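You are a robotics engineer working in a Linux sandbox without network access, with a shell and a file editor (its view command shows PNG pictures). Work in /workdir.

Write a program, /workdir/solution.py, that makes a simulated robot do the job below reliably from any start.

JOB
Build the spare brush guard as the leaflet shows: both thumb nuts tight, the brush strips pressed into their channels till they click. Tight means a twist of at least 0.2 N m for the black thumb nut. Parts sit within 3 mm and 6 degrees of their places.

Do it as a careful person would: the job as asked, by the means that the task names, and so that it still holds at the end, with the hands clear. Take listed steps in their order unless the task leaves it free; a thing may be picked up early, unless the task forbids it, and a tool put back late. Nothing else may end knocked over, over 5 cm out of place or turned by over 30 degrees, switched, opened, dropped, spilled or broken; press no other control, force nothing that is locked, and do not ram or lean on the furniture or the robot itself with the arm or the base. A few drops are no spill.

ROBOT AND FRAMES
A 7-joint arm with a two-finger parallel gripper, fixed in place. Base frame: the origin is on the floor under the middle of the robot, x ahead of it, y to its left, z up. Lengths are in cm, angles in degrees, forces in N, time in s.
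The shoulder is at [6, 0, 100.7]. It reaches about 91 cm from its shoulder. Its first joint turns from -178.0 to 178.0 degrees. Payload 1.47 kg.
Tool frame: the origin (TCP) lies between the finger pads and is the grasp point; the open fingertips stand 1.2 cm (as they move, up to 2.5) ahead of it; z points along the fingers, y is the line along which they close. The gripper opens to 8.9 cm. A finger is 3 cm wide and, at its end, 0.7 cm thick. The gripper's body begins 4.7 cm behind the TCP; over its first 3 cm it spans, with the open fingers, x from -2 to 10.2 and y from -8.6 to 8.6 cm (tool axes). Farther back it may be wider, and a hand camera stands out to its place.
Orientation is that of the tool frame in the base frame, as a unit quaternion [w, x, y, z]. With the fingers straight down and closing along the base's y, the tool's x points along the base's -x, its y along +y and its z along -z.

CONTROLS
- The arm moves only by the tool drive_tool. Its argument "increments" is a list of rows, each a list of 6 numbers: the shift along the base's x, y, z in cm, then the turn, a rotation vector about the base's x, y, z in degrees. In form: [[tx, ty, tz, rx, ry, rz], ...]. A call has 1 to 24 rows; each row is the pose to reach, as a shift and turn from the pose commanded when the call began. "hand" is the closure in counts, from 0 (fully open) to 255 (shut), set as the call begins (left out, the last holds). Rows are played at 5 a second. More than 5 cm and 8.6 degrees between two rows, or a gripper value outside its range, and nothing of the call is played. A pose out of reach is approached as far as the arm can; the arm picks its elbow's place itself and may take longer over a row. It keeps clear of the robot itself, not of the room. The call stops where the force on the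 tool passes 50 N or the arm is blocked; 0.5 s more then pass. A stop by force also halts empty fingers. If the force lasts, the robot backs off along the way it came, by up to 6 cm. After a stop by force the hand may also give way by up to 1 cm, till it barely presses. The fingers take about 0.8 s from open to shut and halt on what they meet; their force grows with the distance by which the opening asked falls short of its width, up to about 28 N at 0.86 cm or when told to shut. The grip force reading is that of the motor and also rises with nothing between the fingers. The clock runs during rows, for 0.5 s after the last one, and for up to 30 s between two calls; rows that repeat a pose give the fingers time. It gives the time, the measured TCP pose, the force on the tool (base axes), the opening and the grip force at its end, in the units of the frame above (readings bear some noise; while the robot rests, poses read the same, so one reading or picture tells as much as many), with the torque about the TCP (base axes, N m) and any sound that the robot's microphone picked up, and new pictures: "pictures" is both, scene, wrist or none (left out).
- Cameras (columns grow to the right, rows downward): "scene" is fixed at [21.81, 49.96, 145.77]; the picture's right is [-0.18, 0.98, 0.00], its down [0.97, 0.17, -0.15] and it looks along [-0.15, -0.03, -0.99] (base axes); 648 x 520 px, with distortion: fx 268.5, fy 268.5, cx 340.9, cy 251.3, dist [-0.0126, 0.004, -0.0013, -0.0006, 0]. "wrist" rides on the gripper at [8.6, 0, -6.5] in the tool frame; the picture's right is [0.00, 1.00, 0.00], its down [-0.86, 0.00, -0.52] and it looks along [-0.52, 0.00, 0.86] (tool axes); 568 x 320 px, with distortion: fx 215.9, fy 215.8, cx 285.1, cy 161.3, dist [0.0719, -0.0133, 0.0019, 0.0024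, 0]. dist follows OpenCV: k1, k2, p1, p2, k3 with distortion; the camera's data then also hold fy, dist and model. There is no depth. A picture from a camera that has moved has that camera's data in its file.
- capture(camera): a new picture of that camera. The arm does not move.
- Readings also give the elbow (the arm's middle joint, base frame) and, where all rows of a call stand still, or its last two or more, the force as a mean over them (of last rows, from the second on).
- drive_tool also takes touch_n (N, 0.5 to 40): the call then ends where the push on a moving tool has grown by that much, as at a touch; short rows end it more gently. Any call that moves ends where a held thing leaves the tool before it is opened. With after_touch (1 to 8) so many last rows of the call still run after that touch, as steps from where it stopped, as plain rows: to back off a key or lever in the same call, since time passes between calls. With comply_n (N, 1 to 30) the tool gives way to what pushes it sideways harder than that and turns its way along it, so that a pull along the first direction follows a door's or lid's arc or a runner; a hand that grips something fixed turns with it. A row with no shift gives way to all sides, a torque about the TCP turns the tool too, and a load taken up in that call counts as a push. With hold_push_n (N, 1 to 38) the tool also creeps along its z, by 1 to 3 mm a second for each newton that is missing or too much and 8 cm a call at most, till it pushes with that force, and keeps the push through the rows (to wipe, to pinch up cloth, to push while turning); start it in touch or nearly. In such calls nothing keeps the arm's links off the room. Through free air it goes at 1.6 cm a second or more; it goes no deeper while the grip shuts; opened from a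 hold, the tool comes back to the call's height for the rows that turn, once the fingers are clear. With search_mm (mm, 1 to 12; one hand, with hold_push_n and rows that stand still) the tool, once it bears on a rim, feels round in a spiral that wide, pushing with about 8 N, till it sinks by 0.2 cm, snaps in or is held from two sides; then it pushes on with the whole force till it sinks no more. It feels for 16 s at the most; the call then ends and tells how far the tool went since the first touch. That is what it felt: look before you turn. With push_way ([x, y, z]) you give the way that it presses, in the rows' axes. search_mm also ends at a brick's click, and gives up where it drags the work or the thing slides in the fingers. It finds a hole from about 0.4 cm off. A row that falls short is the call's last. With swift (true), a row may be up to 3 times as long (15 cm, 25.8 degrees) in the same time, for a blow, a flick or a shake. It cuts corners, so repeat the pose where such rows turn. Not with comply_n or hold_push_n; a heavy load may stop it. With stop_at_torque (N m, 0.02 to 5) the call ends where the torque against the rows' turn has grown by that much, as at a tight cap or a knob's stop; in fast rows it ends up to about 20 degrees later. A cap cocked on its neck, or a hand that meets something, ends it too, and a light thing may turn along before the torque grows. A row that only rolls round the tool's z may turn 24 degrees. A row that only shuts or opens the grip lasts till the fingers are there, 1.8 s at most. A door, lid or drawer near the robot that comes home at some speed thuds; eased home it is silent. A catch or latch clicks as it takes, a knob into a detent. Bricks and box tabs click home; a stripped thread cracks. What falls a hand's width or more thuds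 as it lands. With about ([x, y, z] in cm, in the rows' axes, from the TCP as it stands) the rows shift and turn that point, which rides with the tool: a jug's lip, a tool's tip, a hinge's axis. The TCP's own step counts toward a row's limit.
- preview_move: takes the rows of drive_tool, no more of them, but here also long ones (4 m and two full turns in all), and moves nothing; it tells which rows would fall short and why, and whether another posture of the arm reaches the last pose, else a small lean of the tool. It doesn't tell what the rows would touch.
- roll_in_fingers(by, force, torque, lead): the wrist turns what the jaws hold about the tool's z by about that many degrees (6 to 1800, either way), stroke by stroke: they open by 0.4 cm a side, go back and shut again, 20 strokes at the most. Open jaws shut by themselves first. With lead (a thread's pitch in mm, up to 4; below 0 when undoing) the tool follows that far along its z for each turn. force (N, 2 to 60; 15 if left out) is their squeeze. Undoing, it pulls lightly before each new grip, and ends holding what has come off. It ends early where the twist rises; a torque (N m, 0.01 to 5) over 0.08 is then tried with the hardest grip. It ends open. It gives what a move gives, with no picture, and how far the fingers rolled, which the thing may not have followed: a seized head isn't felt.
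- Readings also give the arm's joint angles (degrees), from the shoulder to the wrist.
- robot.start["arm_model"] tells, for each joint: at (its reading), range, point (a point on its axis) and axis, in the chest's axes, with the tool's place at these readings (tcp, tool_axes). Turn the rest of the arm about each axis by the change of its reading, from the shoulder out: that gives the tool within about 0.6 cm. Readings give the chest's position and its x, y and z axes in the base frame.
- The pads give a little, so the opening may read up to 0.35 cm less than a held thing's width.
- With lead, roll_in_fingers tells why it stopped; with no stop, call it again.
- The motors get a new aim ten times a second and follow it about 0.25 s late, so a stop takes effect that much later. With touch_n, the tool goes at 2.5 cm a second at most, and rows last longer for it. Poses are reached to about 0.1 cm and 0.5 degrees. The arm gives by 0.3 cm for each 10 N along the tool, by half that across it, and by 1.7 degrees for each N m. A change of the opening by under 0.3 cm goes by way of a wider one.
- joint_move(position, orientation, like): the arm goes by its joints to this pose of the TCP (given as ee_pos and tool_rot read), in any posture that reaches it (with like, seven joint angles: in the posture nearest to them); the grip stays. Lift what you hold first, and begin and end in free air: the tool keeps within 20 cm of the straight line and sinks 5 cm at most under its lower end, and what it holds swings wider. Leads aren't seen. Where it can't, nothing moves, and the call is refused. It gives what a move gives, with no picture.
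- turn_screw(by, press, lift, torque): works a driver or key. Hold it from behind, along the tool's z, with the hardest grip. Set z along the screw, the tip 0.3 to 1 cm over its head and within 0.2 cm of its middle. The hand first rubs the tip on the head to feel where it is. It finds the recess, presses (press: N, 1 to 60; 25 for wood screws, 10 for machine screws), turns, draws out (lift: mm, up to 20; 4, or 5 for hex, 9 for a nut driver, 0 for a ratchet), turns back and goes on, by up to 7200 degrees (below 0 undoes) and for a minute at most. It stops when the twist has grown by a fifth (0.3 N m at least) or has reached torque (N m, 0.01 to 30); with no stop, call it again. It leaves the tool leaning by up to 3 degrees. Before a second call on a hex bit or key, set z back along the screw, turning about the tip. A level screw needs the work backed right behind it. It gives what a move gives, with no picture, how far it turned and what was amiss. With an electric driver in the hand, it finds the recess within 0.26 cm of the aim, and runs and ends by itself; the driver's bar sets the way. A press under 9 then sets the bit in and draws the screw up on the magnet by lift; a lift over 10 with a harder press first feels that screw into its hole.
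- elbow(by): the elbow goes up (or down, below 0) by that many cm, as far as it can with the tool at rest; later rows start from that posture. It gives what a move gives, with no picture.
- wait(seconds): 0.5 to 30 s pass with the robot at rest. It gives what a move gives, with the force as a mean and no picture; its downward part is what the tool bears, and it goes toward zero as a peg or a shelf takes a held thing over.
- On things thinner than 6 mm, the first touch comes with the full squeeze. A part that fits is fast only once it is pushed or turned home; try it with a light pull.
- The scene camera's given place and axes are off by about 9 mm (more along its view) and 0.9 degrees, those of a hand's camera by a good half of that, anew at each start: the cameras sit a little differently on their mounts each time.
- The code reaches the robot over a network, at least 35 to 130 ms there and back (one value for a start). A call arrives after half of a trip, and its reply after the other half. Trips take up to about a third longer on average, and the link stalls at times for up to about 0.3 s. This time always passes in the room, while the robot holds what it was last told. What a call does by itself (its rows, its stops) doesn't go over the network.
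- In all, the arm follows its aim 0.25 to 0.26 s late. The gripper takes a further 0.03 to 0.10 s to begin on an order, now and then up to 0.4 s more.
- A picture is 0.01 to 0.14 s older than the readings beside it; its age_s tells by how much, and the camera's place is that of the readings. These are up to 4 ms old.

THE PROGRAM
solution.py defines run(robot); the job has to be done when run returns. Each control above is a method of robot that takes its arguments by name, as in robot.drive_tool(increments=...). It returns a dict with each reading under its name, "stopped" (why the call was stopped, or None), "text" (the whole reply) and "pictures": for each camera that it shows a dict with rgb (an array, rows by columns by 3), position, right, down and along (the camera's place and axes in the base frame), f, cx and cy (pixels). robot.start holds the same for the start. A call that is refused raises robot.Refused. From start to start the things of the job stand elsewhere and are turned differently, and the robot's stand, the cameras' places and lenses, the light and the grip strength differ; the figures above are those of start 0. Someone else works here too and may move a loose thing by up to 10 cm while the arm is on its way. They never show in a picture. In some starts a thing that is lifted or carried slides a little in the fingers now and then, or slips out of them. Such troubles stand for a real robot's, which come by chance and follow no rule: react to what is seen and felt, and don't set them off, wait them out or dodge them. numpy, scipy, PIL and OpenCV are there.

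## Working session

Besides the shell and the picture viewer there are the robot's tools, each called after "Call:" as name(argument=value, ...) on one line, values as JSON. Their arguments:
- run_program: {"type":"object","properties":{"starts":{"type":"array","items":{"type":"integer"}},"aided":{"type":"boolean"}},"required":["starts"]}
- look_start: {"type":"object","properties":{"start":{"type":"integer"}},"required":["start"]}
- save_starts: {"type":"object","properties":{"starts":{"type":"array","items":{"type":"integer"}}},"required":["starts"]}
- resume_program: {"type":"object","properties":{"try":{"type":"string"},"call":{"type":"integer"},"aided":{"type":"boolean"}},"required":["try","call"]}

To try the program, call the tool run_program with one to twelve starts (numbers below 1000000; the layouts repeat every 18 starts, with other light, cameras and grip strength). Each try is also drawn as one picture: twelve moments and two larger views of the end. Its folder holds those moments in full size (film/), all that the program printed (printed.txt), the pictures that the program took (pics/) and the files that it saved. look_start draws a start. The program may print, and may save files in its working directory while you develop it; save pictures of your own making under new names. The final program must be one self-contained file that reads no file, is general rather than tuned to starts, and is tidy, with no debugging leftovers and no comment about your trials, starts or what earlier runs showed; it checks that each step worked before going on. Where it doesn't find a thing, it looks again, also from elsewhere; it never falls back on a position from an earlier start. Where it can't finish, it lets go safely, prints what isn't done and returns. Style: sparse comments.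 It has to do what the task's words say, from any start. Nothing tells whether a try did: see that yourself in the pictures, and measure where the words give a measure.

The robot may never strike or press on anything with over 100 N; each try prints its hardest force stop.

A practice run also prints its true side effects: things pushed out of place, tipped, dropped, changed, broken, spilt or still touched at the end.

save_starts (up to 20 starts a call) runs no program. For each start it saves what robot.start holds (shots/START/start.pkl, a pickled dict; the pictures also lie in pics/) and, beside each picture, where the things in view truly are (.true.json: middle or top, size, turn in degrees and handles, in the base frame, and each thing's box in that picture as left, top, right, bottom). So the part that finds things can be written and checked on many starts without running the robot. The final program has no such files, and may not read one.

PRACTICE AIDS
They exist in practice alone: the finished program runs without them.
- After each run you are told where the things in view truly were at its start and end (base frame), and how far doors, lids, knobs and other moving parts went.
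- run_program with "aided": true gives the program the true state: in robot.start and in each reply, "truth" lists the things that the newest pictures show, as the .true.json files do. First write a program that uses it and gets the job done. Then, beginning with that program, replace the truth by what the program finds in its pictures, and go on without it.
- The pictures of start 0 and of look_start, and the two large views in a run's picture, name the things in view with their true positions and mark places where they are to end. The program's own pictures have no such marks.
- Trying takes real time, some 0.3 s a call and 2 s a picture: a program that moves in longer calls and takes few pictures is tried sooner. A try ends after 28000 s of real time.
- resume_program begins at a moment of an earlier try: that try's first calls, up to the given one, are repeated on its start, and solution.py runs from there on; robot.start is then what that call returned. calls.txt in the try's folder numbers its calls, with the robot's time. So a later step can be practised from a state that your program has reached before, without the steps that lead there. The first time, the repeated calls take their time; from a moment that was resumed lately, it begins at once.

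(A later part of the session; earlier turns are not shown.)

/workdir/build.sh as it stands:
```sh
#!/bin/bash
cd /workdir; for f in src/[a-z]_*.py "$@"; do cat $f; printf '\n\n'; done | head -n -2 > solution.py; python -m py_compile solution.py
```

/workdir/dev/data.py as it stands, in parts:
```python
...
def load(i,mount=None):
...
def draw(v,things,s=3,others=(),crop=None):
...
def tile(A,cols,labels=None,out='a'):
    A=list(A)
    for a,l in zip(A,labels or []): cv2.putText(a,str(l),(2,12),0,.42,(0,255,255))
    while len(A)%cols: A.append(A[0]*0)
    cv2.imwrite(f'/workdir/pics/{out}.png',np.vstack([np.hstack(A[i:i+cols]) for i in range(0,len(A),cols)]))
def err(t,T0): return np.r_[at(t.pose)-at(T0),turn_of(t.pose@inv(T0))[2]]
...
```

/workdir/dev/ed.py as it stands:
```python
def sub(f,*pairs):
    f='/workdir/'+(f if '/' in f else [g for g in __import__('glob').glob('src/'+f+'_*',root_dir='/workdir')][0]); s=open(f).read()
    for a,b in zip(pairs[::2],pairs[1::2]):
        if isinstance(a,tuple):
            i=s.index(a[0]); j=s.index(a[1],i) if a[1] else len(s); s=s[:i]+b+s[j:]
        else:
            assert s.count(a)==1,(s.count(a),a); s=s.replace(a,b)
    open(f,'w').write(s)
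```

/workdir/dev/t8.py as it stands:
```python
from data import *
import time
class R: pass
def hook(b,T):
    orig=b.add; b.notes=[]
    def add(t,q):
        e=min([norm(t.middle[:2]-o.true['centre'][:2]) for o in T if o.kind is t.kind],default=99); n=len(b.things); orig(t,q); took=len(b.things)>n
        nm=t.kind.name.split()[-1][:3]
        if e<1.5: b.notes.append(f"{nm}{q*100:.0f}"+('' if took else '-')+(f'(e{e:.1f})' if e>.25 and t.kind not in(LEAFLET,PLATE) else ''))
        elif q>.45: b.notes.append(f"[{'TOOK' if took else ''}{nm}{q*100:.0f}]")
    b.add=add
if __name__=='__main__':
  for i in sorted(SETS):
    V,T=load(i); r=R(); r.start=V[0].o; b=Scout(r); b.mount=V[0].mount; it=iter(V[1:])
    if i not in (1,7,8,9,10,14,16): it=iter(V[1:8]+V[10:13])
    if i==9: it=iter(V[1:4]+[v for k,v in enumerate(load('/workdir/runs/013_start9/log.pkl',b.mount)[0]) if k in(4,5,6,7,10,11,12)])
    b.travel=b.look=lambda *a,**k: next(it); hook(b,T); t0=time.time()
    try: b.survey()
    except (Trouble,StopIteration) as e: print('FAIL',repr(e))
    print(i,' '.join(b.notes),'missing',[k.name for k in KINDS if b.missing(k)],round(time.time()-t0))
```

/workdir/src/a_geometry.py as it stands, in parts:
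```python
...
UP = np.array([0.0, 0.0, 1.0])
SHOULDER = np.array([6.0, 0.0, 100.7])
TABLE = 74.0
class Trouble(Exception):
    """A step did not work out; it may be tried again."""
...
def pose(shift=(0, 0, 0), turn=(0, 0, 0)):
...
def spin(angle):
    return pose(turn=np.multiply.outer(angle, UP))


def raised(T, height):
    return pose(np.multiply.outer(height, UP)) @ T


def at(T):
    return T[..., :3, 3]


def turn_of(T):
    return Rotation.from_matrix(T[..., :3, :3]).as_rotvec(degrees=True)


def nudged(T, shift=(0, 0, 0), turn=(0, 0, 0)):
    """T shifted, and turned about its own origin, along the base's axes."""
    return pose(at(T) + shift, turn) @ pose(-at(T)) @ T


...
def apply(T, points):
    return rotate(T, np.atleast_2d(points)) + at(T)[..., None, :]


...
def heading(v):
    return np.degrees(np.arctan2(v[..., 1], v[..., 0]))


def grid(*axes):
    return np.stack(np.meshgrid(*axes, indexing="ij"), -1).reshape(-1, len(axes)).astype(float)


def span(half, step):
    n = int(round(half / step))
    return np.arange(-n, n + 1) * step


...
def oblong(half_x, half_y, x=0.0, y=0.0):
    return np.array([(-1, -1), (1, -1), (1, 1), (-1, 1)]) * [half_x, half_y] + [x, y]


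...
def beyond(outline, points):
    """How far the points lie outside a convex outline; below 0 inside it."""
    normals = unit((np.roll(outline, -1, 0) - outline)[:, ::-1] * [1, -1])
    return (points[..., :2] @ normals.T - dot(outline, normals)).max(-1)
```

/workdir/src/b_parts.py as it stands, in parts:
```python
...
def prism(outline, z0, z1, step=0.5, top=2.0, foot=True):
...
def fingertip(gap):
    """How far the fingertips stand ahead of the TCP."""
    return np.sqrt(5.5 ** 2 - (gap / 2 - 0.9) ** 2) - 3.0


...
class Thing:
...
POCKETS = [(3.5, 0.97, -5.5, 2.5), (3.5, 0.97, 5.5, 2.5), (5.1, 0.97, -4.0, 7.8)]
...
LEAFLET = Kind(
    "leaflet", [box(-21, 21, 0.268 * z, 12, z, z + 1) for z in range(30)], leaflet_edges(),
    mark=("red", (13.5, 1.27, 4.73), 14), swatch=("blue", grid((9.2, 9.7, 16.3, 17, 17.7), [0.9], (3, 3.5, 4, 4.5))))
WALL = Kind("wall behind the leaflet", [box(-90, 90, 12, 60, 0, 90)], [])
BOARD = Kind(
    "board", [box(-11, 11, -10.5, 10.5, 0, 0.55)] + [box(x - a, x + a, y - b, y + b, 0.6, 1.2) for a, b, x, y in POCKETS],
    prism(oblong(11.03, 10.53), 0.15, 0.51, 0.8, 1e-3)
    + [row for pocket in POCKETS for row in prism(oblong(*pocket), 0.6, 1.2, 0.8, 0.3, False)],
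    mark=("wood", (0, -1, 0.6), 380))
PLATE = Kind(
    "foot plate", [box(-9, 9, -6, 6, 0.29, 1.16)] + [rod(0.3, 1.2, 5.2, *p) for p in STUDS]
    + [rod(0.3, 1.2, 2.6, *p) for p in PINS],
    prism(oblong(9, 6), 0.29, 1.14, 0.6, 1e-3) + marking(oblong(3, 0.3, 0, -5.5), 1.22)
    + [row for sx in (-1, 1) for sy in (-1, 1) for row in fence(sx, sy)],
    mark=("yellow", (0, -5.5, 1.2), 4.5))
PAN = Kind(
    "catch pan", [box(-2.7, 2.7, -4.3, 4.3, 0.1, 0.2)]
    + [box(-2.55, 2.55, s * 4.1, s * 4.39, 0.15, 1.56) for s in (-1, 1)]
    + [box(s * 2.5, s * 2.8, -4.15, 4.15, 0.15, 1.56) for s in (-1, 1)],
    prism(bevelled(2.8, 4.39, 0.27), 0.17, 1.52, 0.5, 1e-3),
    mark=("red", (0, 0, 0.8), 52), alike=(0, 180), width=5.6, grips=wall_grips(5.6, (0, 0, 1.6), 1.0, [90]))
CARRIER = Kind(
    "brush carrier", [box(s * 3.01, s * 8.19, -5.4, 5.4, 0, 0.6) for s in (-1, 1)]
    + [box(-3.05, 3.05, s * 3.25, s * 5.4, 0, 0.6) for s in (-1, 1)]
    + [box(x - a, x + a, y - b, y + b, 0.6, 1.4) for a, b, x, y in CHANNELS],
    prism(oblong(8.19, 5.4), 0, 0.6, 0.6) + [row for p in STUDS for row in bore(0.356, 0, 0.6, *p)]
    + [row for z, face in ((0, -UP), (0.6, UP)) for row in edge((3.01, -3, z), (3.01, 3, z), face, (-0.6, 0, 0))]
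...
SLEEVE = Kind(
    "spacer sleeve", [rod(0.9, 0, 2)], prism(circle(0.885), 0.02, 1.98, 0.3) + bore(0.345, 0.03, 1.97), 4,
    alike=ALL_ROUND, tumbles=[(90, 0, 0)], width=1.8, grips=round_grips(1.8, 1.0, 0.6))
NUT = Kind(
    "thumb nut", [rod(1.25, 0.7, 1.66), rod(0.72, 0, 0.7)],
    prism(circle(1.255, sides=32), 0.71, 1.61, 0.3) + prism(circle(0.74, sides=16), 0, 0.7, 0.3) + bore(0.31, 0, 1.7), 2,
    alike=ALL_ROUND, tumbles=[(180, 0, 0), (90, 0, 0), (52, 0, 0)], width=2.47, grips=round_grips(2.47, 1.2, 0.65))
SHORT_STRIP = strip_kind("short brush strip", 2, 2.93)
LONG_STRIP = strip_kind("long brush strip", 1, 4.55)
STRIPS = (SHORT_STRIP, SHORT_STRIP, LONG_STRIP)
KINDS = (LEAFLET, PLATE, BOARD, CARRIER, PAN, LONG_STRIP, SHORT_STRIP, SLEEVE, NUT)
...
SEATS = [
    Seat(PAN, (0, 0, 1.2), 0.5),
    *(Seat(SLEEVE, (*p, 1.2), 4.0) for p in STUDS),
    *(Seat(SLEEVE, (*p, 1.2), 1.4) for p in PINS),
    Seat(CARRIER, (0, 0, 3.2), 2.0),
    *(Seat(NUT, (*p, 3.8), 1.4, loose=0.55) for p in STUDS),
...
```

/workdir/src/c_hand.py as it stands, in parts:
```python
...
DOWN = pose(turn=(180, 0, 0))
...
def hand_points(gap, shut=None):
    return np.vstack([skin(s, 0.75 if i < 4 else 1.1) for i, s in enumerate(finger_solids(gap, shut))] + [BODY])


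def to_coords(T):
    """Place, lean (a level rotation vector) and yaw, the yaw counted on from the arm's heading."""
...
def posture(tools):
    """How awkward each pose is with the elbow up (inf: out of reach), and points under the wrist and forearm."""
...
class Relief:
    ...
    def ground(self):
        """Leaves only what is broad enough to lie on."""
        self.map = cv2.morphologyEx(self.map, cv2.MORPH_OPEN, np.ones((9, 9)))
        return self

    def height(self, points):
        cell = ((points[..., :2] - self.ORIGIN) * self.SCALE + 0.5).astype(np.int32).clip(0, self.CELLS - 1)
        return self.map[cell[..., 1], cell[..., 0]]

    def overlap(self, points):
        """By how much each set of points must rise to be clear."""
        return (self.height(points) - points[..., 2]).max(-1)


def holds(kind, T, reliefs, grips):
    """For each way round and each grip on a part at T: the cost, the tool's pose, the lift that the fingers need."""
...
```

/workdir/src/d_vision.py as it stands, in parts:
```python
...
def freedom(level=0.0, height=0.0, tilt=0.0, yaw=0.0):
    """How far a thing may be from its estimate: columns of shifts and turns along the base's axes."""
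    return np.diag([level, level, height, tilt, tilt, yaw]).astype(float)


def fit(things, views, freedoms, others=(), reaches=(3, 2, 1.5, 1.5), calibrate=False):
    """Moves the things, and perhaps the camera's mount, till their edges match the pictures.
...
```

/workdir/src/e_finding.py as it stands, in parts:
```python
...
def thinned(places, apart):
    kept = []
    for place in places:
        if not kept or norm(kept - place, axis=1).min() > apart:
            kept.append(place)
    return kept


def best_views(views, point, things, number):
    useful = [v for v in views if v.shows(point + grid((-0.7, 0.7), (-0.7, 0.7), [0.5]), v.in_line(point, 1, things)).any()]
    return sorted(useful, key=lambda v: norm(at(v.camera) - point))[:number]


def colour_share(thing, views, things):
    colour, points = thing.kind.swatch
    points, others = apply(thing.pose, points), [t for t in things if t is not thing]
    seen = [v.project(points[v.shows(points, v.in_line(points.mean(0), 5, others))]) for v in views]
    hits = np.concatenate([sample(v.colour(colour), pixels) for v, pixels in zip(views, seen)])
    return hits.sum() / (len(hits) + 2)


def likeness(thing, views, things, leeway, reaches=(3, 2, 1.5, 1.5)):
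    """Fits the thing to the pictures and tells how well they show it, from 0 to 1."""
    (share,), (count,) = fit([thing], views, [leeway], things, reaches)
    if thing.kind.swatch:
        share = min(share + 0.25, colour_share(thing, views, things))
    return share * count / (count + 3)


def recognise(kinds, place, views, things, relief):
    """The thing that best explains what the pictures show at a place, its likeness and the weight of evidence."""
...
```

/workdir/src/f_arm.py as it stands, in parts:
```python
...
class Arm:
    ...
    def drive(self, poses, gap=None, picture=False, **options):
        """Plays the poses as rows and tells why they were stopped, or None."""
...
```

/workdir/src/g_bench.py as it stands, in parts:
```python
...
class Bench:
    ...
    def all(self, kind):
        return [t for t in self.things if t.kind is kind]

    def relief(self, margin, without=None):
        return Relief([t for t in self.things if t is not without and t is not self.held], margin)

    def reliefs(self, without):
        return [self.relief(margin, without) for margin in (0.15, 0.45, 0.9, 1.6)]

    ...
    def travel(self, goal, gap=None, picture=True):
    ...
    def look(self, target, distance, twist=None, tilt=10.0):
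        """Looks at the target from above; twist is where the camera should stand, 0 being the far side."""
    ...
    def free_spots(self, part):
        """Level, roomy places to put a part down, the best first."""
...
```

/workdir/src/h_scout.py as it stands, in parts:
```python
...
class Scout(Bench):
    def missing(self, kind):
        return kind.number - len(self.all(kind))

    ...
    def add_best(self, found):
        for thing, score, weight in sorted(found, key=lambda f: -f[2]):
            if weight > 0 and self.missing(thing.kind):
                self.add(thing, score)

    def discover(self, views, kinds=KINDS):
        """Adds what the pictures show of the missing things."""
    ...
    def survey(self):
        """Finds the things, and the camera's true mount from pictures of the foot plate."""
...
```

View /workdir/pics/a.png

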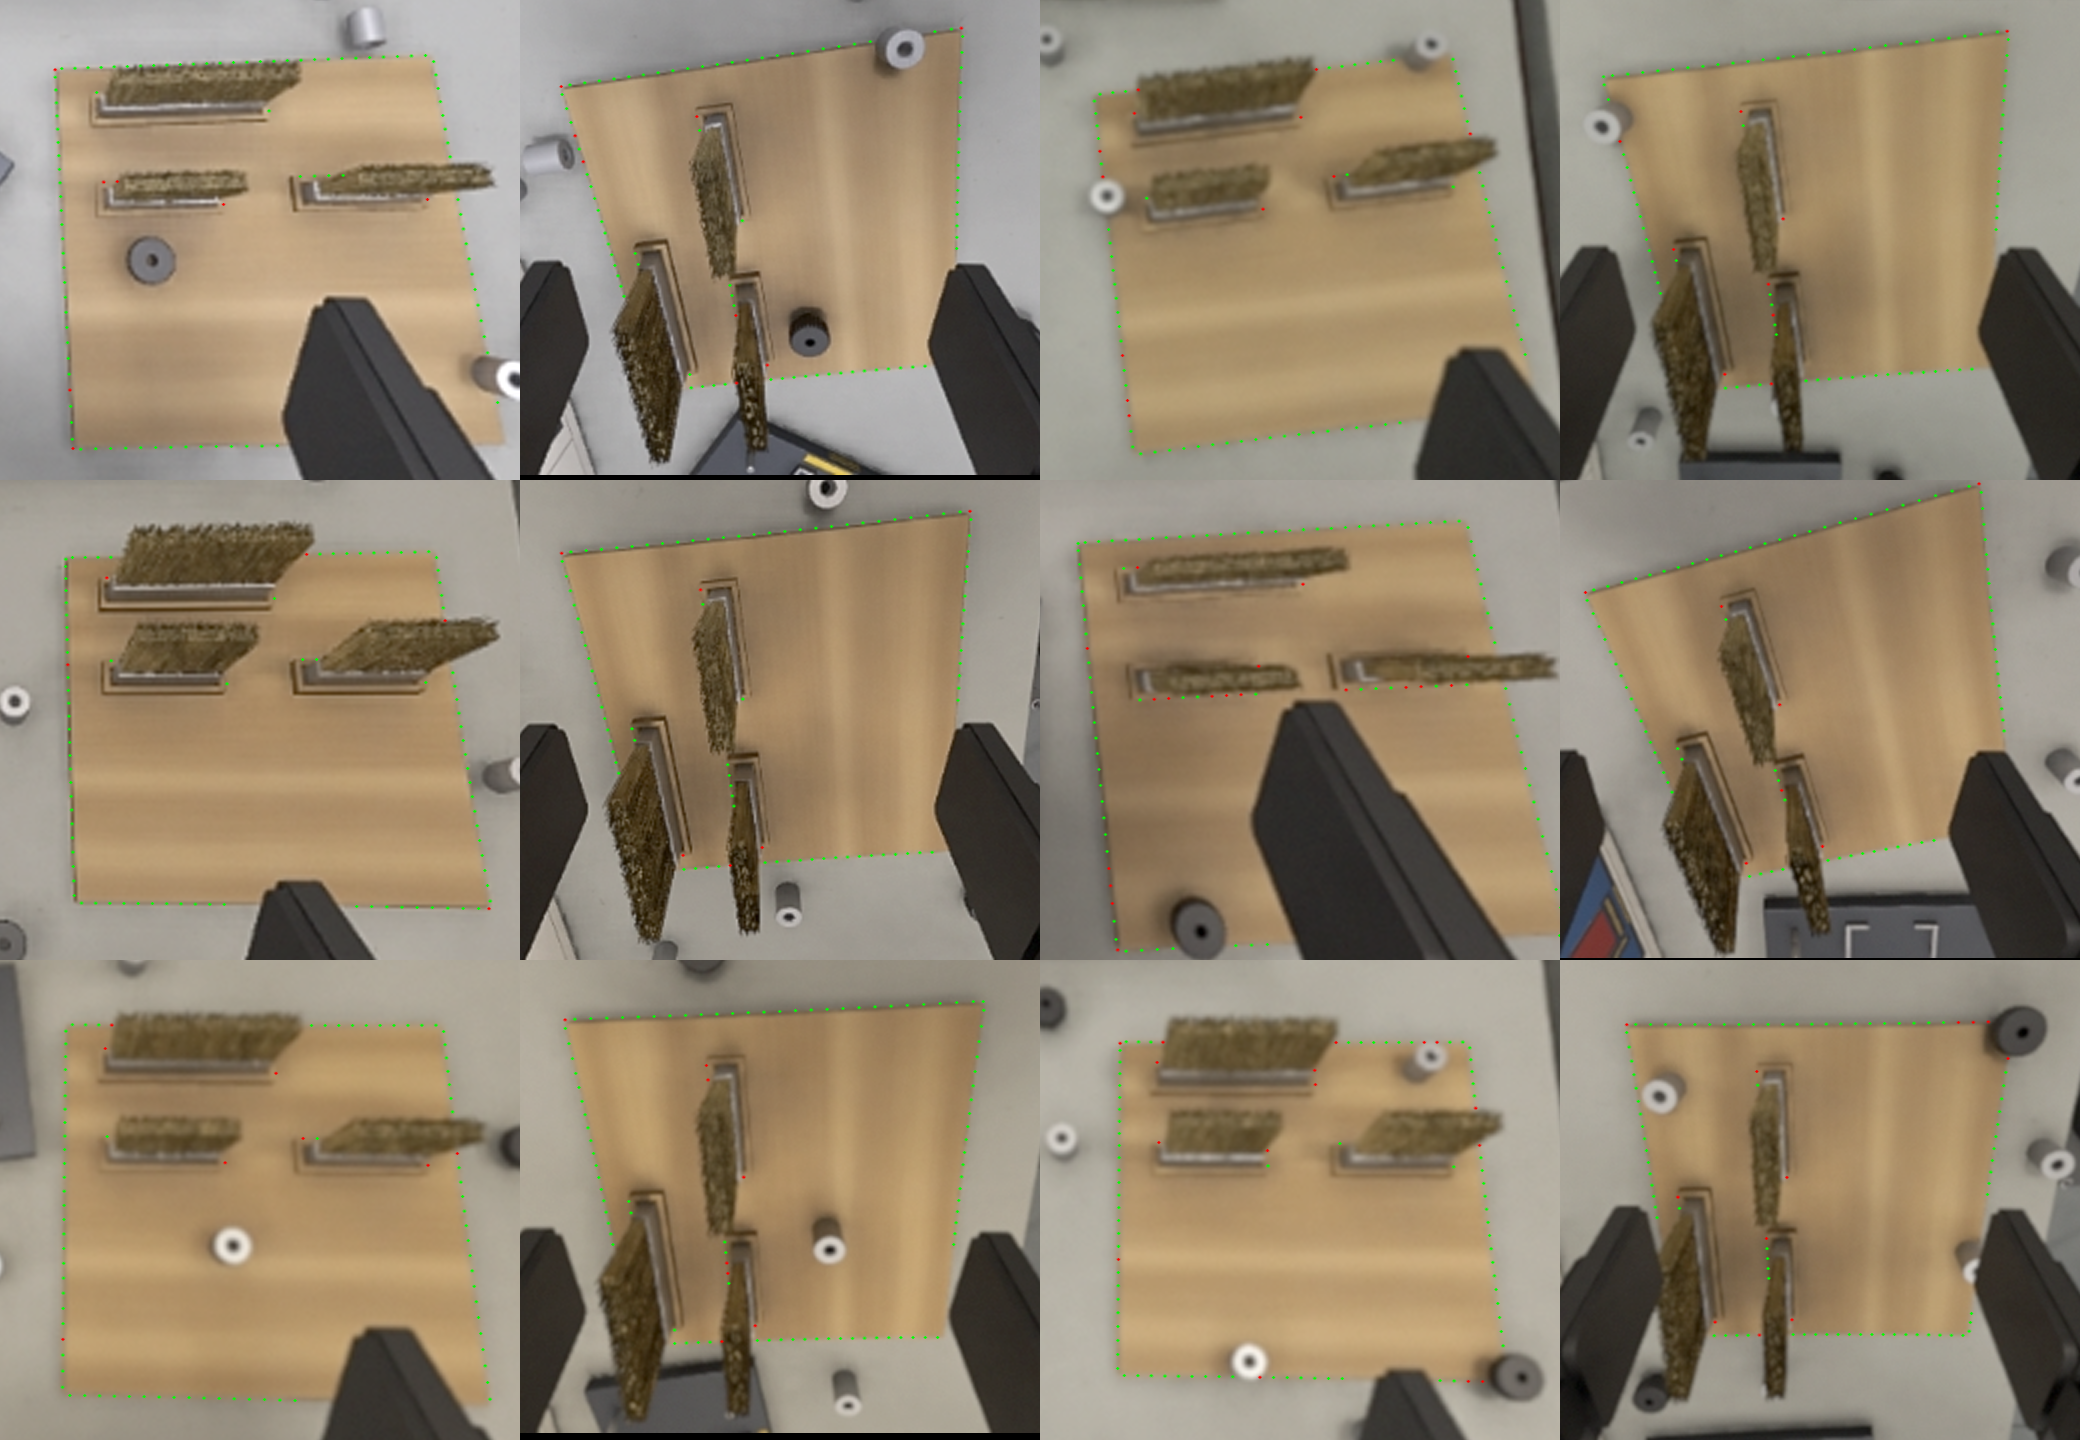

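```bash
cd /workdir/dev && python - <<'E'
from ed import sub
sub('b','''    prism(oblong(11.03, 10.53), 0.15, 0.51, 0.8, 1e-3)
    + [row for pocket in POCKETS for row in prism(oblong(*pocket), 0.6, 1.2, 0.8, 0.3, False)],
    mark=''','''    prism(oblong(11.03, 10.53), 0.15, 0.51, 0.8, 1e-3), mark=''')
sub('e',('    found = [(thing, likeness',None),'''    reaches = (3, 2, 1.5, 1.5) if kinds[0].round else WIDE
    found = [(thing, likeness(thing, views, things, freedom(0.5, yaw=8), reaches), weight) for weight, thing in guesses[:4]]
    return max(found, key=lambda f: f[1])


def in_pockets(board):
    return [Thing(kind, board.pose @ pose((*pocket[2:], 0.6))) for kind, pocket in zip(STRIPS, POCKETS)]


def turned_right(board, views, things):
    """The board is nearly square; the strips in its pockets tell which way round it lies."""
    def merit(guess):
        outline = likeness(guess, views, things, freedom(0.5, yaw=2), WIDE)
        return outline + sum(colour_share(strip, views, things) for strip in in_pockets(guess))
    return max((Thing(BOARD, board.pose @ spin(angle)) for angle in (0, 90, 180, 270)), key=merit)
''','def patches(','''WIDE = (8, 6, 4, 3, 2, 1.5)


def patches(''')
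sub('h',('            for board, (strip','            if kind.colour'),'''            for strip in [strip for board in self.all(BOARD) for strip in in_pockets(board)]:
                if strip.kind is kind and self.missing(kind):
                    self.add(strip, likeness(strip, views, self.things, freedom(), [1.5]))
''','''                self.add(thing, score)
''','''                self.add(turned_right(thing, views, self.things) if thing.kind is BOARD else thing, score)
''','def add_best(self, found)','def add_best(self, found, views)','''                self.add_best(found)
''','''                self.add_best(found, views)
''','''            self.add_best(found)
''','''            self.add_best(found, views)
''','if score < 0.6 or','if score < (0.6 if thing.kind.width else 0.45) or','(6, 4, 3, 2, 1.5)','WIDE')
E
python t8.py
```

```text
0 lea84 pla90 boa93 car90 pan91 str97 str92 str95 nut87 nut96 sle91 sle95 sle91 sle71 missing [] 8
1 lea77 pla92 boa87 car88 pan96 str98 str97 str95 nut93 nut92 sle92 sle93 sle91 sle91 missing [] 10
2 lea83 pla92 boa75 car80 pan89 str90 str91 str89 nut88 nut84 sle89 sle95 sle89 sle82 missing [] 9
3 lea84 pla92 boa83 car91 pan90 str97 str88 str95 nut92 sle92 sle96 nut91 sle89 sle63 missing [] 8
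4 lea83 pla97 boa86 car89 pan81 str96 str91 str95 nut96 nut96 sle96 sle90 sle94 sle65 missing [] 9
5 lea80 pla93 boa87 car92 pan88 str98 str97 str97 nut91 sle98 sle94 sle92 sle96 nut95 missing [] 8
6 lea83 pla89 boa94 car82 pan64 str81 str86 str86 sle95 sle93 nut94 sle87 sle87- sle92 nut79 missing [] 6
7 lea85 pla93 boa97 car88 pan98 str87 str82 str85 nut98 sle94 nut90 sle93 sle94 sle87 missing [] 8
8 lea78 pla89 boa86 car91 pan86 str97 str91 str85 nut94 nut94 sle92 sle92 sle92- sle88 sle90 missing [] 8
9 lea84 pla95 boa88 car84 pan86 str95 str96 str91 sle90 sle95 nut96 sle88 nut92 sle90 missing [] 10
10 lea85 pla77 boa91 car91 pan95 str92 str87 str85 sle95 sle93 nut93 sle88 nut91 sle96 missing [] 10
11 [TOOKlea71] pla89 boa82 car87 pan93 str91 str87 str84 nut93 sle95 sle93 nut85 sle89 sle85 missing [] 8
12 lea79 pla53 boa71 car85 pan78 str91 str88 str77 nut85 sle87 sle92 sle89 nut92 sle88 missing [] 8
13 lea84 pla92 boa82 car87 pan92 str98 str88 str83 nut94 sle93 sle95 nut91 sle90 sle91 missing [] 7
14 lea82 pla95 boa95 car91 pan93 str92 str88 str85 nut91 sle97 sle94 nut87 sle89 sle92 missing [] 10
15 lea80 pla91 boa81 car86 pan96 str99 str97 str97 nut97 sle94 sle95 sle94 nut93 sle80 missing [] 9
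16 lea85 pla91 boa88 car88 pan94 str95 str90 str83 sle93 nut92 nut95 sle91 sle89 sle88 missing [] 10
17 [TOOKlea83] pla73 boa79 car84 pan82 str92 str85 str86 sle86 nut92 sle88 sle89 nut86 sle87 missing [] 11
```

```bash
cd /workdir/dev && cat > t7.py <<'E'
from t8 import *
def surveyed(i):
    V,T=load(i); r=R(); r.start=V[0].o; b=Scout(r); b.mount=V[0].mount; it=iter(V[1:8]+V[10:13])
    b.travel=b.look=lambda *a,**k: next(it); b.survey(); return b,V,T
A=[]
for i in (11,17):
    b,V,T=surveyed(i); L=b.all(LEAFLET); print(err(L[0],[t for t in T if t.kind is LEAFLET][0].pose)); A.append(cv2.resize(draw(V[2],L,2)[:480,200:1000],(520,312))); A[-1]=np.vstack([A[-1],A[-1][:88]*0])
b,V,T=surveyed(6); t=b.all(PAN)[0]
for v in best_views(V[1:8],t.middle,[],2): A.append(draw(v,[t],4,b.things,(520,400)))
for i in (3,4):
    b,V,T=surveyed(i); t=[t for t in b.all(SLEEVE) if t.pose[2,2]<.5][0]
    for v in best_views(V[1:8]+V[10:13],t.middle,[],4): A.append(draw(v,[t],8,b.things,(520,400)))
tile(A,4)
E
python t7.py
```

```text
[ 0.12  0.32  0.   -1.29]
[ 0.26  0.24  0.   -0.75]
```

View /workdir/pics/a.png

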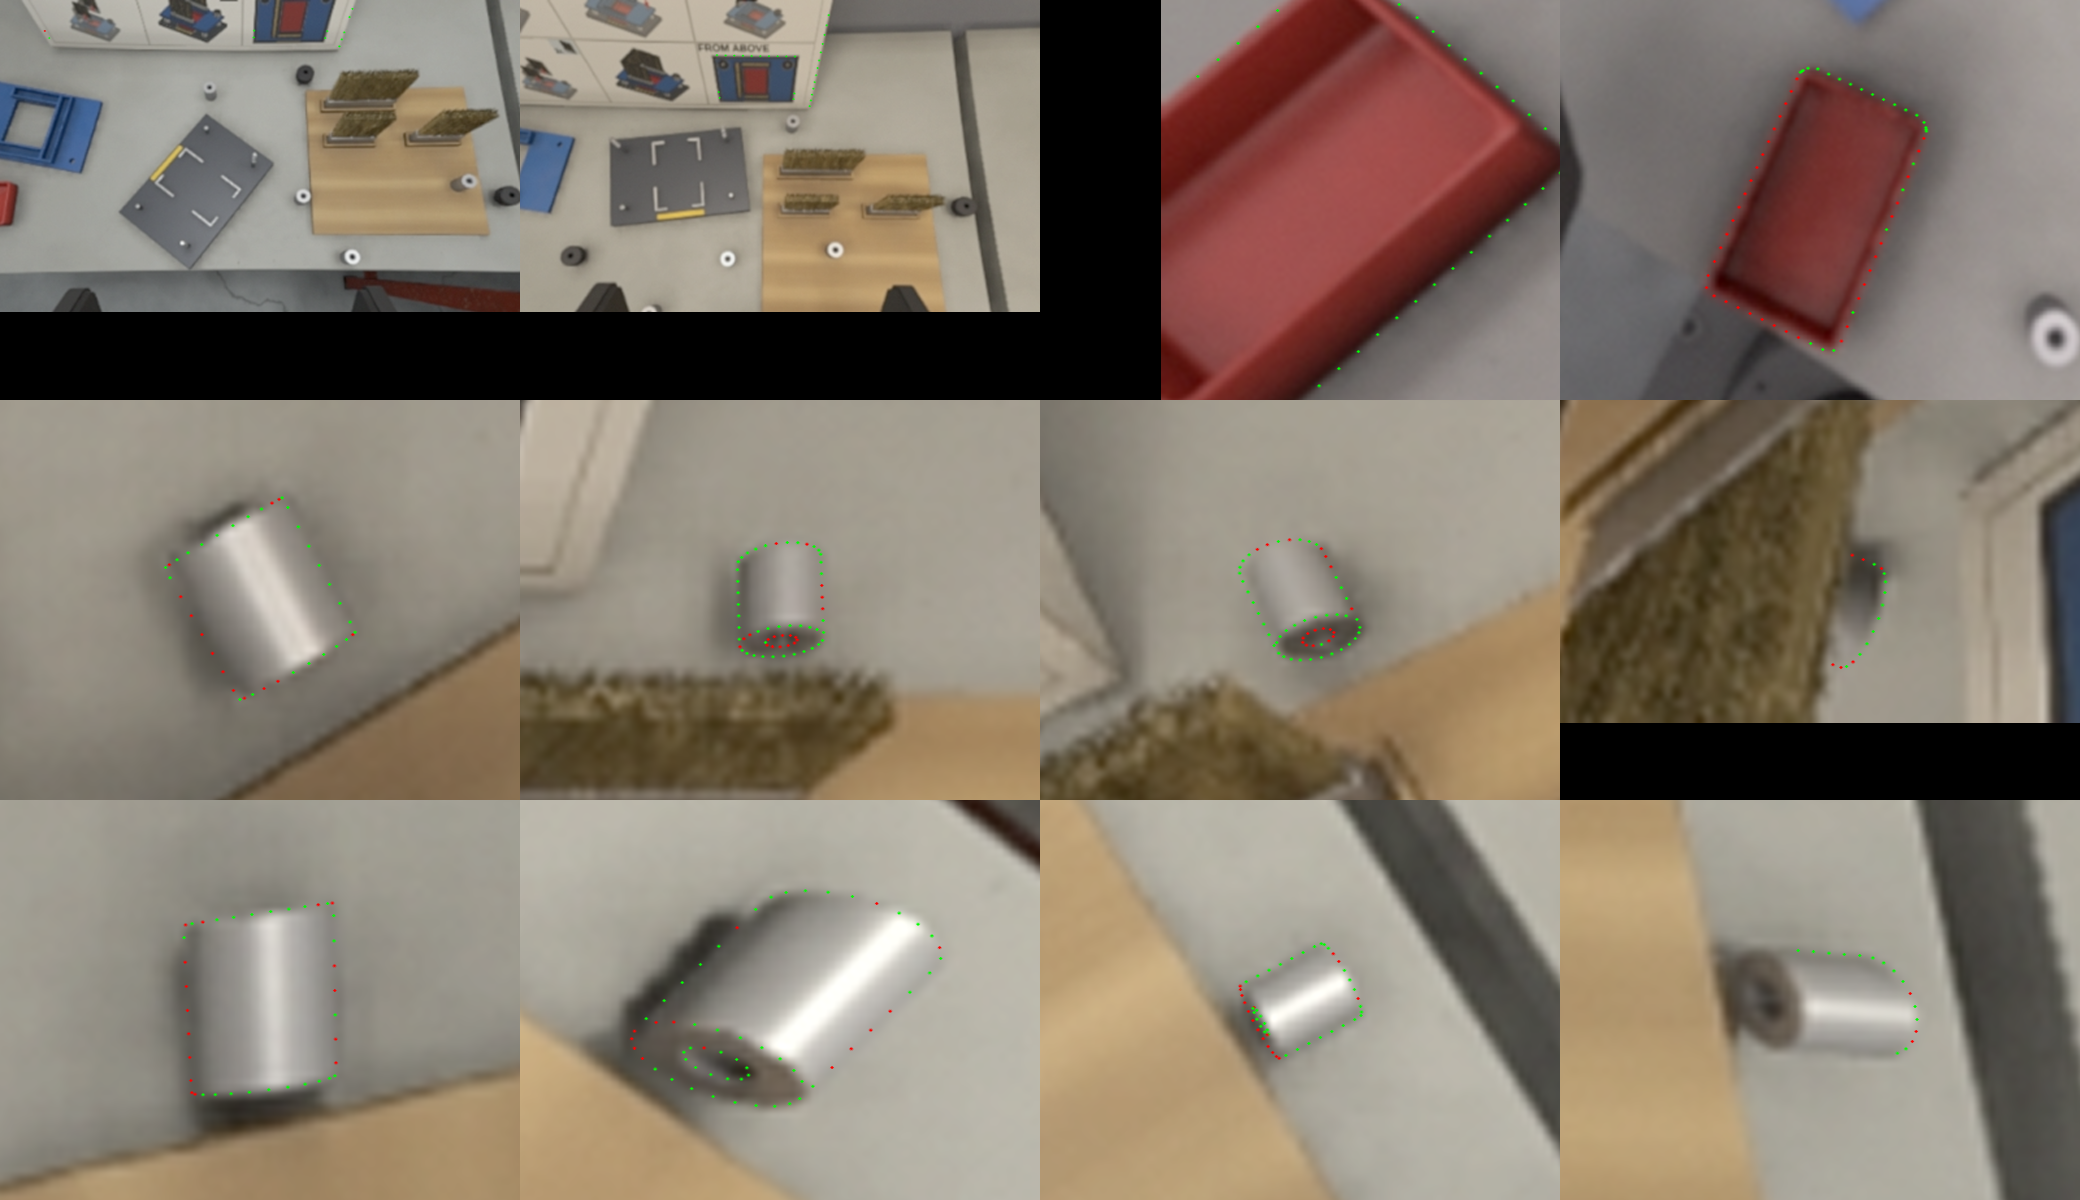

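```bash
cd /workdir/dev && python - <<'E'
from ed import sub
sub('e','def recognise(kinds, place, views, things, relief):','def recognise(kinds, place, ground, views, things):','''    ground = float(relief.height(place))
''','')
sub('h','recognise([kind], p, views, self.things, ground)','recognise([kind], p, ground.height(p), views, self.things)',
'recognise([SLEEVE, NUT], p, views, self.things, ground)','recognise([SLEEVE, NUT], p, ground.height(p), views, self.things)',
'(0.6 if thing.kind.width else 0.45)','(0.52 if thing.kind.width else 0.45)')
sub('f','''    def follow(''','''    def glide(self, goal, step, **options):
        """Goes straight to the goal, allowing for how far the tool now stands off its aim."""
        return self.drive(self.line(nudged(goal, at(self.aim) - at(self.tool), turn_of(self.aim @ inv(self.tool))), step), **options)

    def rise(self, height, step=1.0, **options):
        return self.drive(self.line(raised(self.aim, height), step), **options)

    def follow(''')
E
cat >> ../src/h_scout.py <<'E'

    def still_there(self, thing, views):
        """Brings the thing's pose up to date if the pictures show it about where it was."""
        before = thing.pose
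        if thing.kind in STRIPS and any(norm(at(strip.pose) - at(before)) < 0.5
                                        for board in self.all(BOARD) for strip in in_pockets(board)):
            return colour_share(thing, views, self.things) > 0.5
        leeway = freedom(0.5, yaw=0 if thing.kind.round and abs(before[2, 2]) > 0.99 else 4)
        tries = []
        for reaches in ((3, 2, 1.5, 1.5), WIDE):
            tries.append((likeness(thing, views, self.things, leeway, reaches), thing.pose))
            thing.pose = before
        score, best = max(tries, key=lambda t: t[0])
        if score > 0.48:
            thing.pose = best
        return score > 0.48

    def locate_guard(self, views):
        """Brings the foot plate and all that is built on it up to date; tells whether it was seen."""
        guard = self.all(PLATE) + [t for t in self.things if t.seat]
        top = next((t for t in guard if t.kind is CARRIER), guard[0])
        before = top.pose
        if not self.still_there(top, views):
            others = [t for t in self.things if t not in guard]
            found = [recognise([top.kind], p, before[2, 3], views, others) for p in patches(top.kind, views)[:3]]
            found = [(weight, thing.pose) for thing, score, weight in found if score > 0.5 and weight > 15]
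            if not found:
                return False
            top.pose = max(found, key=lambda f: f[0])[1]
        for thing in guard:
            if thing is not top:
                thing.pose = top.pose @ inv(before) @ thing.pose
        return True

    def rescan(self, place):
        """Looks at a place from three sides, forgets what has gone from there and adds what is new."""
        views = [self.look((*place[:2], TABLE + 1), 28, *way) for way in ((-70, 10), (0, -15), (70, 10))]
        self.locate_guard(views)
        for thing in [t for t in self.things if (t.kind.width or t.kind is BOARD) and not t.seat]:
            near = best_views(views, thing.middle, [t for t in self.things if t is not thing], 3)
            if near and norm(thing.middle[:2] - place[:2]) < 15 and not self.still_there(thing, near):
                self.things.remove(thing)
        self.discover(views)

    def search(self, kind):
        """Looks over the whole table, nearest places first, till one more of the kind is found."""
        low, high = self.area.min(0), self.area.max(0)
        places = grid(np.arange(low[0], high[0], 2), np.arange(low[1], high[1], 2))
        places = places[beyond(self.area, places) < -3]
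        lacking = self.missing(kind)
        for place in thinned(places[np.argsort(norm(places - at(self.arm.tool)[:2], axis=1))], 17):
            self.rescan(place)
            if self.missing(kind) < lacking:
                return
        raise Trouble(f"a {kind.name} was not found")
E
cat > ../src/i_builder.py <<'E'
# ---------------------------------------------------------------- the job

class Builder(Scout):
    def __init__(self, robot):
        super().__init__(robot)
        self.done = []

    def goal(self, seat):
        return raised(self.all(PLATE)[0].pose @ seat.pose, seat.loose)

    def choose(self, parts, seat):
        for thorough in (False, True):
            plan = min((self.plan(part, self.goal(seat), thorough) for part in parts), key=lambda p: p.cost)
            if plan.cost < 9:
                break
        if not np.isfinite(plan.cost):
            raise Trouble(f"there is no way to grip the {seat.kind.name}")
        return plan

    def check_grip(self):
        if not -0.4 < self.arm.gap - self.held.kind.width < 0.3:
            raise Trouble(f"the {self.held.kind.name} is not in the fingers")

    def pick(self, plan, seat):
        arm, part = self.arm, plan.part
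        opening = part.kind.width + 2.5
        for _ in range(3):
            before = part.pose
            rise = max(4.0, self.relief(0.5).overlap(apply(plan.tool, hand_points(opening, 0))) + 1.5)
            if not self.still_there(part, [self.travel(raised(plan.tool, rise), opening)]):
                raise Trouble(f"the {part.kind.name} is not where it was")
            if abs(apply(part.pose, part.kind.hull) - apply(before, part.kind.hull)).max() < 0.3:
                break
            plan = self.choose([part], seat)
        else:
            raise Trouble(f"the {part.kind.name} does not lie still")
        tool = part.pose @ inv(before) @ plan.tool
        if (arm.drive(arm.line(raised(tool, 1.8), 0.5), part.kind.width + 1.0, touch_n=4)
                or arm.glide(tool, 0.3, touch_n=4)):
            raise Trouble(f"the fingers met something beside the {part.kind.name}")
        arm.drive(arm.aim, 0)
        self.held, self.in_hand = part, pose(at(inv(arm.tool) @ tool) * [1, 0, 1]) @ inv(plan.grip)
        self.check_grip()
        arm.rise(2.0, 0.7)
        self.check_grip()
        return plan

    def see_in_hand(self, view):
        """Measures how the held part has slid or swung between the pads."""
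        part, (x, y, z) = self.held, view.tool[:3, :3].T
        part.pose = view.tool @ self.in_hand
        lever = at(part.pose) - at(view.tool) - z * (fingertip(part.kind.width) - 0.5)
        loose = 0.0 if part.kind.round else 1.0
        shifts = [np.r_[way, 0, 0, 0] for way in (0.03 * x, 0.05 * y, 0.3 * UP)]
        turns = [np.r_[np.cross(np.radians(way), lever), way] for way in (2 * loose * x, 2 * y, loose * z)]
        score = likeness(part, [view], self.things, np.transpose(shifts + turns), (6, 4, 3, 2, 1.5))
        if score > 0.5:
            self.in_hand = inv(view.tool) @ part.pose
        part.pose = view.tool @ self.in_hand

    def tool_for(self, target):
        """The tool's pose that puts the held part at the target, and how far above it the fingers have to stop."""
        cost, tools, lift = (a[:, 0] for a in holds(self.held.kind, target, self.reliefs(self.held), inv(self.in_hand)[None]))
        cost = cost + 8 * lift + norm(turn_of(tools @ inv(self.arm.aim)), axis=1) / 60
        best = cost.argmin()
        if not np.isfinite(cost[best]) or lift[best] > 0.9:
            raise Trouble(f"there is no room to put the {self.held.kind.name} down")
        return tools[best], lift[best]

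    def let_go(self, T, seat=None):
        part, self.held = self.held, None
        part.pose, part.seat = T, seat
        self.arm.drive(self.arm.aim, part.kind.width + 1.0)
        self.arm.rise(3.0)

    def put_down(self, target):
        tool, lift = self.tool_for(target)
        self.see_in_hand(self.travel(raised(tool, lift + 1.5)))
        self.check_grip()
        tool, lift = self.tool_for(target)
        self.travel(raised(tool, lift + 1.0), picture=False)
        self.arm.glide(raised(tool, lift), 0.15, touch_n=2.5)
        self.let_go(target)

    def line_up(self, seat):
        """Brings the held part over its seat; gives the tool's pose for the seat and the lift that the fingers need."""
        tool, _ = self.tool_for(self.goal(seat))
        way_round = inv(self.goal(seat)) @ tool @ self.in_hand
        for _ in range(3):
            view = self.travel(raised(tool, seat.entry - seat.loose + 1.3))
            self.check_grip()
            self.see_in_hand(view)
            if not self.locate_guard([view]):
                raise Trouble("the foot plate is not where it was")
            before, tool = tool, self.goal(seat) @ way_round @ inv(self.in_hand)
            if norm(at(tool) - at(before)) < 0.6 and norm(turn_of(tool @ inv(before))) < 4:
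                points = hand_points(seat.kind.width + 1.0, seat.kind.width)
                return tool, max(0.0, self.relief(0.15).overlap(apply(tool, points)) + 0.1)
        raise Trouble(f"the {seat.kind.name} could not be lined up")

    def insert(self, seat):
        arm, clicks = self.arm, seat.kind in STRIPS
        tool, lift = self.line_up(seat)
        entry = seat.entry - seat.loose

        def short():
            return at(arm.tool)[2] - at(tool)[2] - lift

        touched = (arm.drive(arm.line(raised(tool, entry + 0.4), 0.3), touch_n=3)
                   or arm.glide(raised(tool, max(entry - 0.4, lift)), 0.12, touch_n=2.5)
                   or arm.drive(arm.line(raised(arm.aim, -short() - (0 if lift else 0.15)), 0.2), touch_n=3))
        self.check_grip()
        if clicks or (touched and short() > 0.25):
            arm.drive([arm.aim] * 3, hold_push_n=25 if clicks else 8, search_mm=4, push_way=[0, 0, -1])
            self.check_grip()
        if not (arm.reply.get("heard") if clicks else short() < 0.3):
            arm.rise(entry + 1.0 - short(), 0.4)
            raise Trouble(f"the {seat.kind.name} did not go home")
        self.let_go(self.goal(seat), seat)

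    def tighten(self, nut):
        """Turns the nut down stroke by stroke, within the room that the hand has, till it is tight."""
        arm, opening = self.arm, NUT.width + 0.9
        for _ in range(12):
            centre = at(self.goal(nut.seat)) + UP * (1.05 - nut.seat.loose + fingertip(NUT.width))
            yaws = heading(centre - SHOULDER) + span(140, 5)
            tools = pose(centre) @ spin(yaws) @ DOWN
            strain, limbs = posture(tools)
            points = hand_points(opening, NUT.width)
            clear = np.isfinite(strain) & (self.relief(0.1, nut).overlap(apply(tools, points)) < 0)
            for high in (limbs, apply(tools, points[points[:, 2] < 0])):
                clear &= self.relief(0.6, nut).overlap(high) < 0
            stroke = max(np.split(yaws[clear], np.flatnonzero(np.diff(yaws[clear]) > 6) + 1), key=len)
            if len(stroke) < 4:
                raise Trouble("there is no room to turn the thumb nut")
            self.locate_guard([self.travel(pose(centre + 3.5 * UP) @ spin(stroke[-1]) @ DOWN, opening)])
            centre[:2] = at(self.goal(nut.seat))[:2]
            start, sweep = pose(centre) @ spin(stroke[-1]) @ DOWN, np.ptp(stroke)
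            if arm.drive(arm.line(raised(start, 1.6), 0.5), touch_n=4) or arm.glide(start, 0.3, touch_n=4):
                raise Trouble("the fingers met something beside the thumb nut")
            start = arm.aim
            ahead, back = (np.linspace(0, sweep, int(np.ceil(sweep / step)) + 1) for step in (12, 23))
            for _ in range(int(np.ceil(900 / sweep))):
                idle = arm.reply["moment"][2]
                arm.drive(start, 0)
                if abs(arm.gap - NUT.width) > 0.35:
                    raise Trouble("the thumb nut is not on its stud")
                stopped = arm.drive(start @ spin(ahead[1:]), stop_at_torque=0.3)
                twist = arm.reply["moment"][2] - idle
                arm.drive(arm.aim, opening)
                if stopped:
                    break
                arm.drive(start @ spin(back[-2::-1]))
            arm.rise(3.5)
            if twist > 0.25:
                nut.pose = self.all(PLATE)[0].pose @ nut.seat.pose
                return
        raise Trouble("the thumb nut does not get tight")

    def inspect(self, parts):
        """Measures from two sides whether the parts sit in their places."""
        middle = np.mean([part.middle for part in parts], 0)
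        views = [self.look(middle, 20, *way) for way in ((-50, 25), (50, 25))]
        if not self.locate_guard(views):
            raise Trouble("the foot plate is not where it was")
        for part in parts:
            part.pose = wanted = self.all(PLATE)[0].pose @ part.seat.pose
            score = likeness(part, views, self.things, freedom(0.2, 0.3, 2, 0 if part.kind.round else 2), (5, 3, 2, 1.5))
            off, turned = norm(part.middle - apply(wanted, part.kind.middle)), norm(turn_of(part.pose @ inv(wanted)))
            self.note("inspect", part.kind.name, score, part.middle - apply(wanted, part.kind.middle)[0], turned)
            part.pose = wanted
            if score < 0.5 or off > 0.3 or turned > 6:
                part.seat = None
                raise Trouble(f"the {part.kind.name} does not sit in its place")

    def fill(self, seat):
        """Takes the next step toward filling the seat."""
        part = next((t for t in self.things if t.seat is seat), None)
        loose = [t for t in self.all(seat.kind) if not t.seat]
        if part:
            if part.kind is NUT:
                self.tighten(part)
            self.inspect([part])
            self.done.append(seat)
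        elif self.held:
            self.insert(seat)
        elif loose:
            plan = self.pick(self.choose(loose, seat), seat)
            if plan.stop is not None:
                self.put_down(plan.stop)
        else:
            self.search(seat.kind)

    def recover(self, regrip):
        arm, part = self.arm, self.held
        if part and -0.4 < arm.gap - part.kind.width < 0.3:
            if not regrip:
                return
            part.pose = arm.tool @ self.in_hand
            self.put_down(pose(self.free_spots(part)[0]) @ spin(heading(part.pose[:3, 0])))
        elif part:
            self.let_go(part.pose)
            self.things.remove(part)
        else:
            arm.rise(2.0)
        self.rescan(at(arm.tool))

    def build(self):
        self.survey()
        for seat in SEATS:
            failures = 0
            while seat not in self.done:
                try:
                    self.fill(seat)
                except Trouble as trouble:
                    self.note("TROUBLE", trouble)
                    failures += 1
                    if failures > 3:
                        raise
                    self.recover(regrip=failures % 3 == 0)
E
cat > collect.py <<'E'
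NAMES={'guard leaflet':LEAFLET,'brush board':BOARD,'guard foot plate':PLATE,'catch pan':PAN,'brush carrier':CARRIER,'spacer sleeve':SLEEVE,'black thumb nut':NUT,'short brush strip':SHORT_STRIP,'long brush strip':LONG_STRIP}
def true_thing(t):
    k=NAMES[t['name']]; T=pose([*t['centre'][:2],t['foot_top_z'][0]])@spin(t['yaw']+(90 if k is LONG_STRIP else 0))
    if k is LEAFLET: T=T@pose((0,-6.08,0))
    return Thing(k,T)
def job(robot): pass
E
cat > recorder.py <<'E'
import pickle as _pk, time as _time
np.set_printoptions(precision=2, suppress=True, linewidth=170)
_ALL = KINDS + (WALL,)
class Recorder:
    def __init__(s, robot):
        s.r = robot; s.start = robot.start; s.Refused = robot.Refused; s.log = []
        s.keep('start', {}, robot.start)
    def keep(s, name, kw, o):
        o = dict(o); o['note'] = None
        o['pictures'] = {k: v for k, v in o['pictures'].items() if k == 'wrist'}
        s.log.append((name, kw, o))
    def __getattr__(s, name):
        def call(**kw):
            o = getattr(s.r, name)(**kw); s.keep(name, kw, o); return o
        return call
def _fmt(a):
    return f'{a:.2f}' if isinstance(a, (float, np.floating)) else str(a)
class Traced(Builder):
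    states = []
    def note(s, *a):
        line = f"{len(s.arm.robot.log) - 1} t{s.arm.reply['time']:.0f} " + ' '.join(map(_fmt, a))
        open('notes.txt', 'a').write(line + '\n')
        if a[0] == 'TROUBLE': print(line)
    def state(s, tag):
        s.states.append(dict(tag=tag, call=len(s.arm.robot.log) - 1, mount=s.mount.copy(), area=s.area, aim=s.arm.aim, in_hand=s.in_hand,
            held=s.things.index(s.held) if s.held else None, done=[SEATS.index(d) for d in s.done],
            things=[(_ALL.index(t.kind), t.pose, SEATS.index(t.seat) if t.seat else None) for t in s.things]))
    def restore(s, st):
        s.mount[:] = st['mount']; s.area = st['area']; s.arm.aim = st['aim']; s.in_hand = st['in_hand']; s.done = [SEATS[i] for i in st['done']]; s.things = []
        for k, T, seat in st['things']:
            s.things.append(Thing(_ALL[k], T)); s.things[-1].seat = None if seat is None else SEATS[seat]
        s.held = None if st['held'] is None else s.things[st['held']]
    def snapshot(s):
        s.state('view'); return super().snapshot()
    def fill(s, seat):
        s.state('fill'); s.note('fill', SEATS.index(seat))
        try: return super().fill(seat)
        except Trouble as e: s.note('TROUBLE', e); raise
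    def add(s, t, q):
        n = len(s.things); super().add(t, q)
        if len(s.things) > n and s.arm.reply['time'] > 50: s.note('found', t.kind.name, q, t.middle, t.pose[:3, 2])
    def choose(s, parts, seat):
        p = super().choose(parts, seat)
        s.note('plan', p.part.kind.name, p.cost, to_coords(p.tool), 'stop', None if p.stop is None else (at(p.stop), p.stop[:3, 2])); return p
    def see_in_hand(s, view):
        a = s.in_hand; super().see_in_hand(view); m = s.held.kind.middle
        s.note(' in hand', (apply(s.in_hand, m) - apply(a, m))[0], turn_of(s.in_hand @ inv(a)), fit([s.held], [view], [freedom()], s.things, [1.5]))
    def still_there(s, t, views):
        a = t.middle; r = super().still_there(t, views)
        q, n = fit([t], views, [freedom()], s.things, [1.5]); s.note(' there', t.kind.name, r, (t.middle - a)[:2], q[0], int(n[0])); return r
RESUME = None
def run(robot):
    r = Recorder(robot); t0 = _time.time()
    if RESUME: r.start = {**RESUME['start'], **r.start}
    b = Traced(r)
    if RESUME: b.restore(RESUME); b.survey = lambda: None
    try: b.build()
    except Trouble as e: print('GAVE UP', e)
    finally:
        _pk.dump(r.log, open('log.pkl', 'wb')); _pk.dump(b.states, open('states.pkl', 'wb'))
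        print('done', len(b.done), 'real', round(_time.time() - t0), 'cpu', round(_time.process_time()))
E
sed -i '/self.note("TROUBLE", trouble)/d; s/except Trouble as trouble:/except Trouble:/' ../src/i_builder.py
cd .. && ./build.sh dev/recorder.py; mkdir -p bak; tar czf bak/src_$(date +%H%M).tgz src dev/*.py
```

```text
(no output)
```

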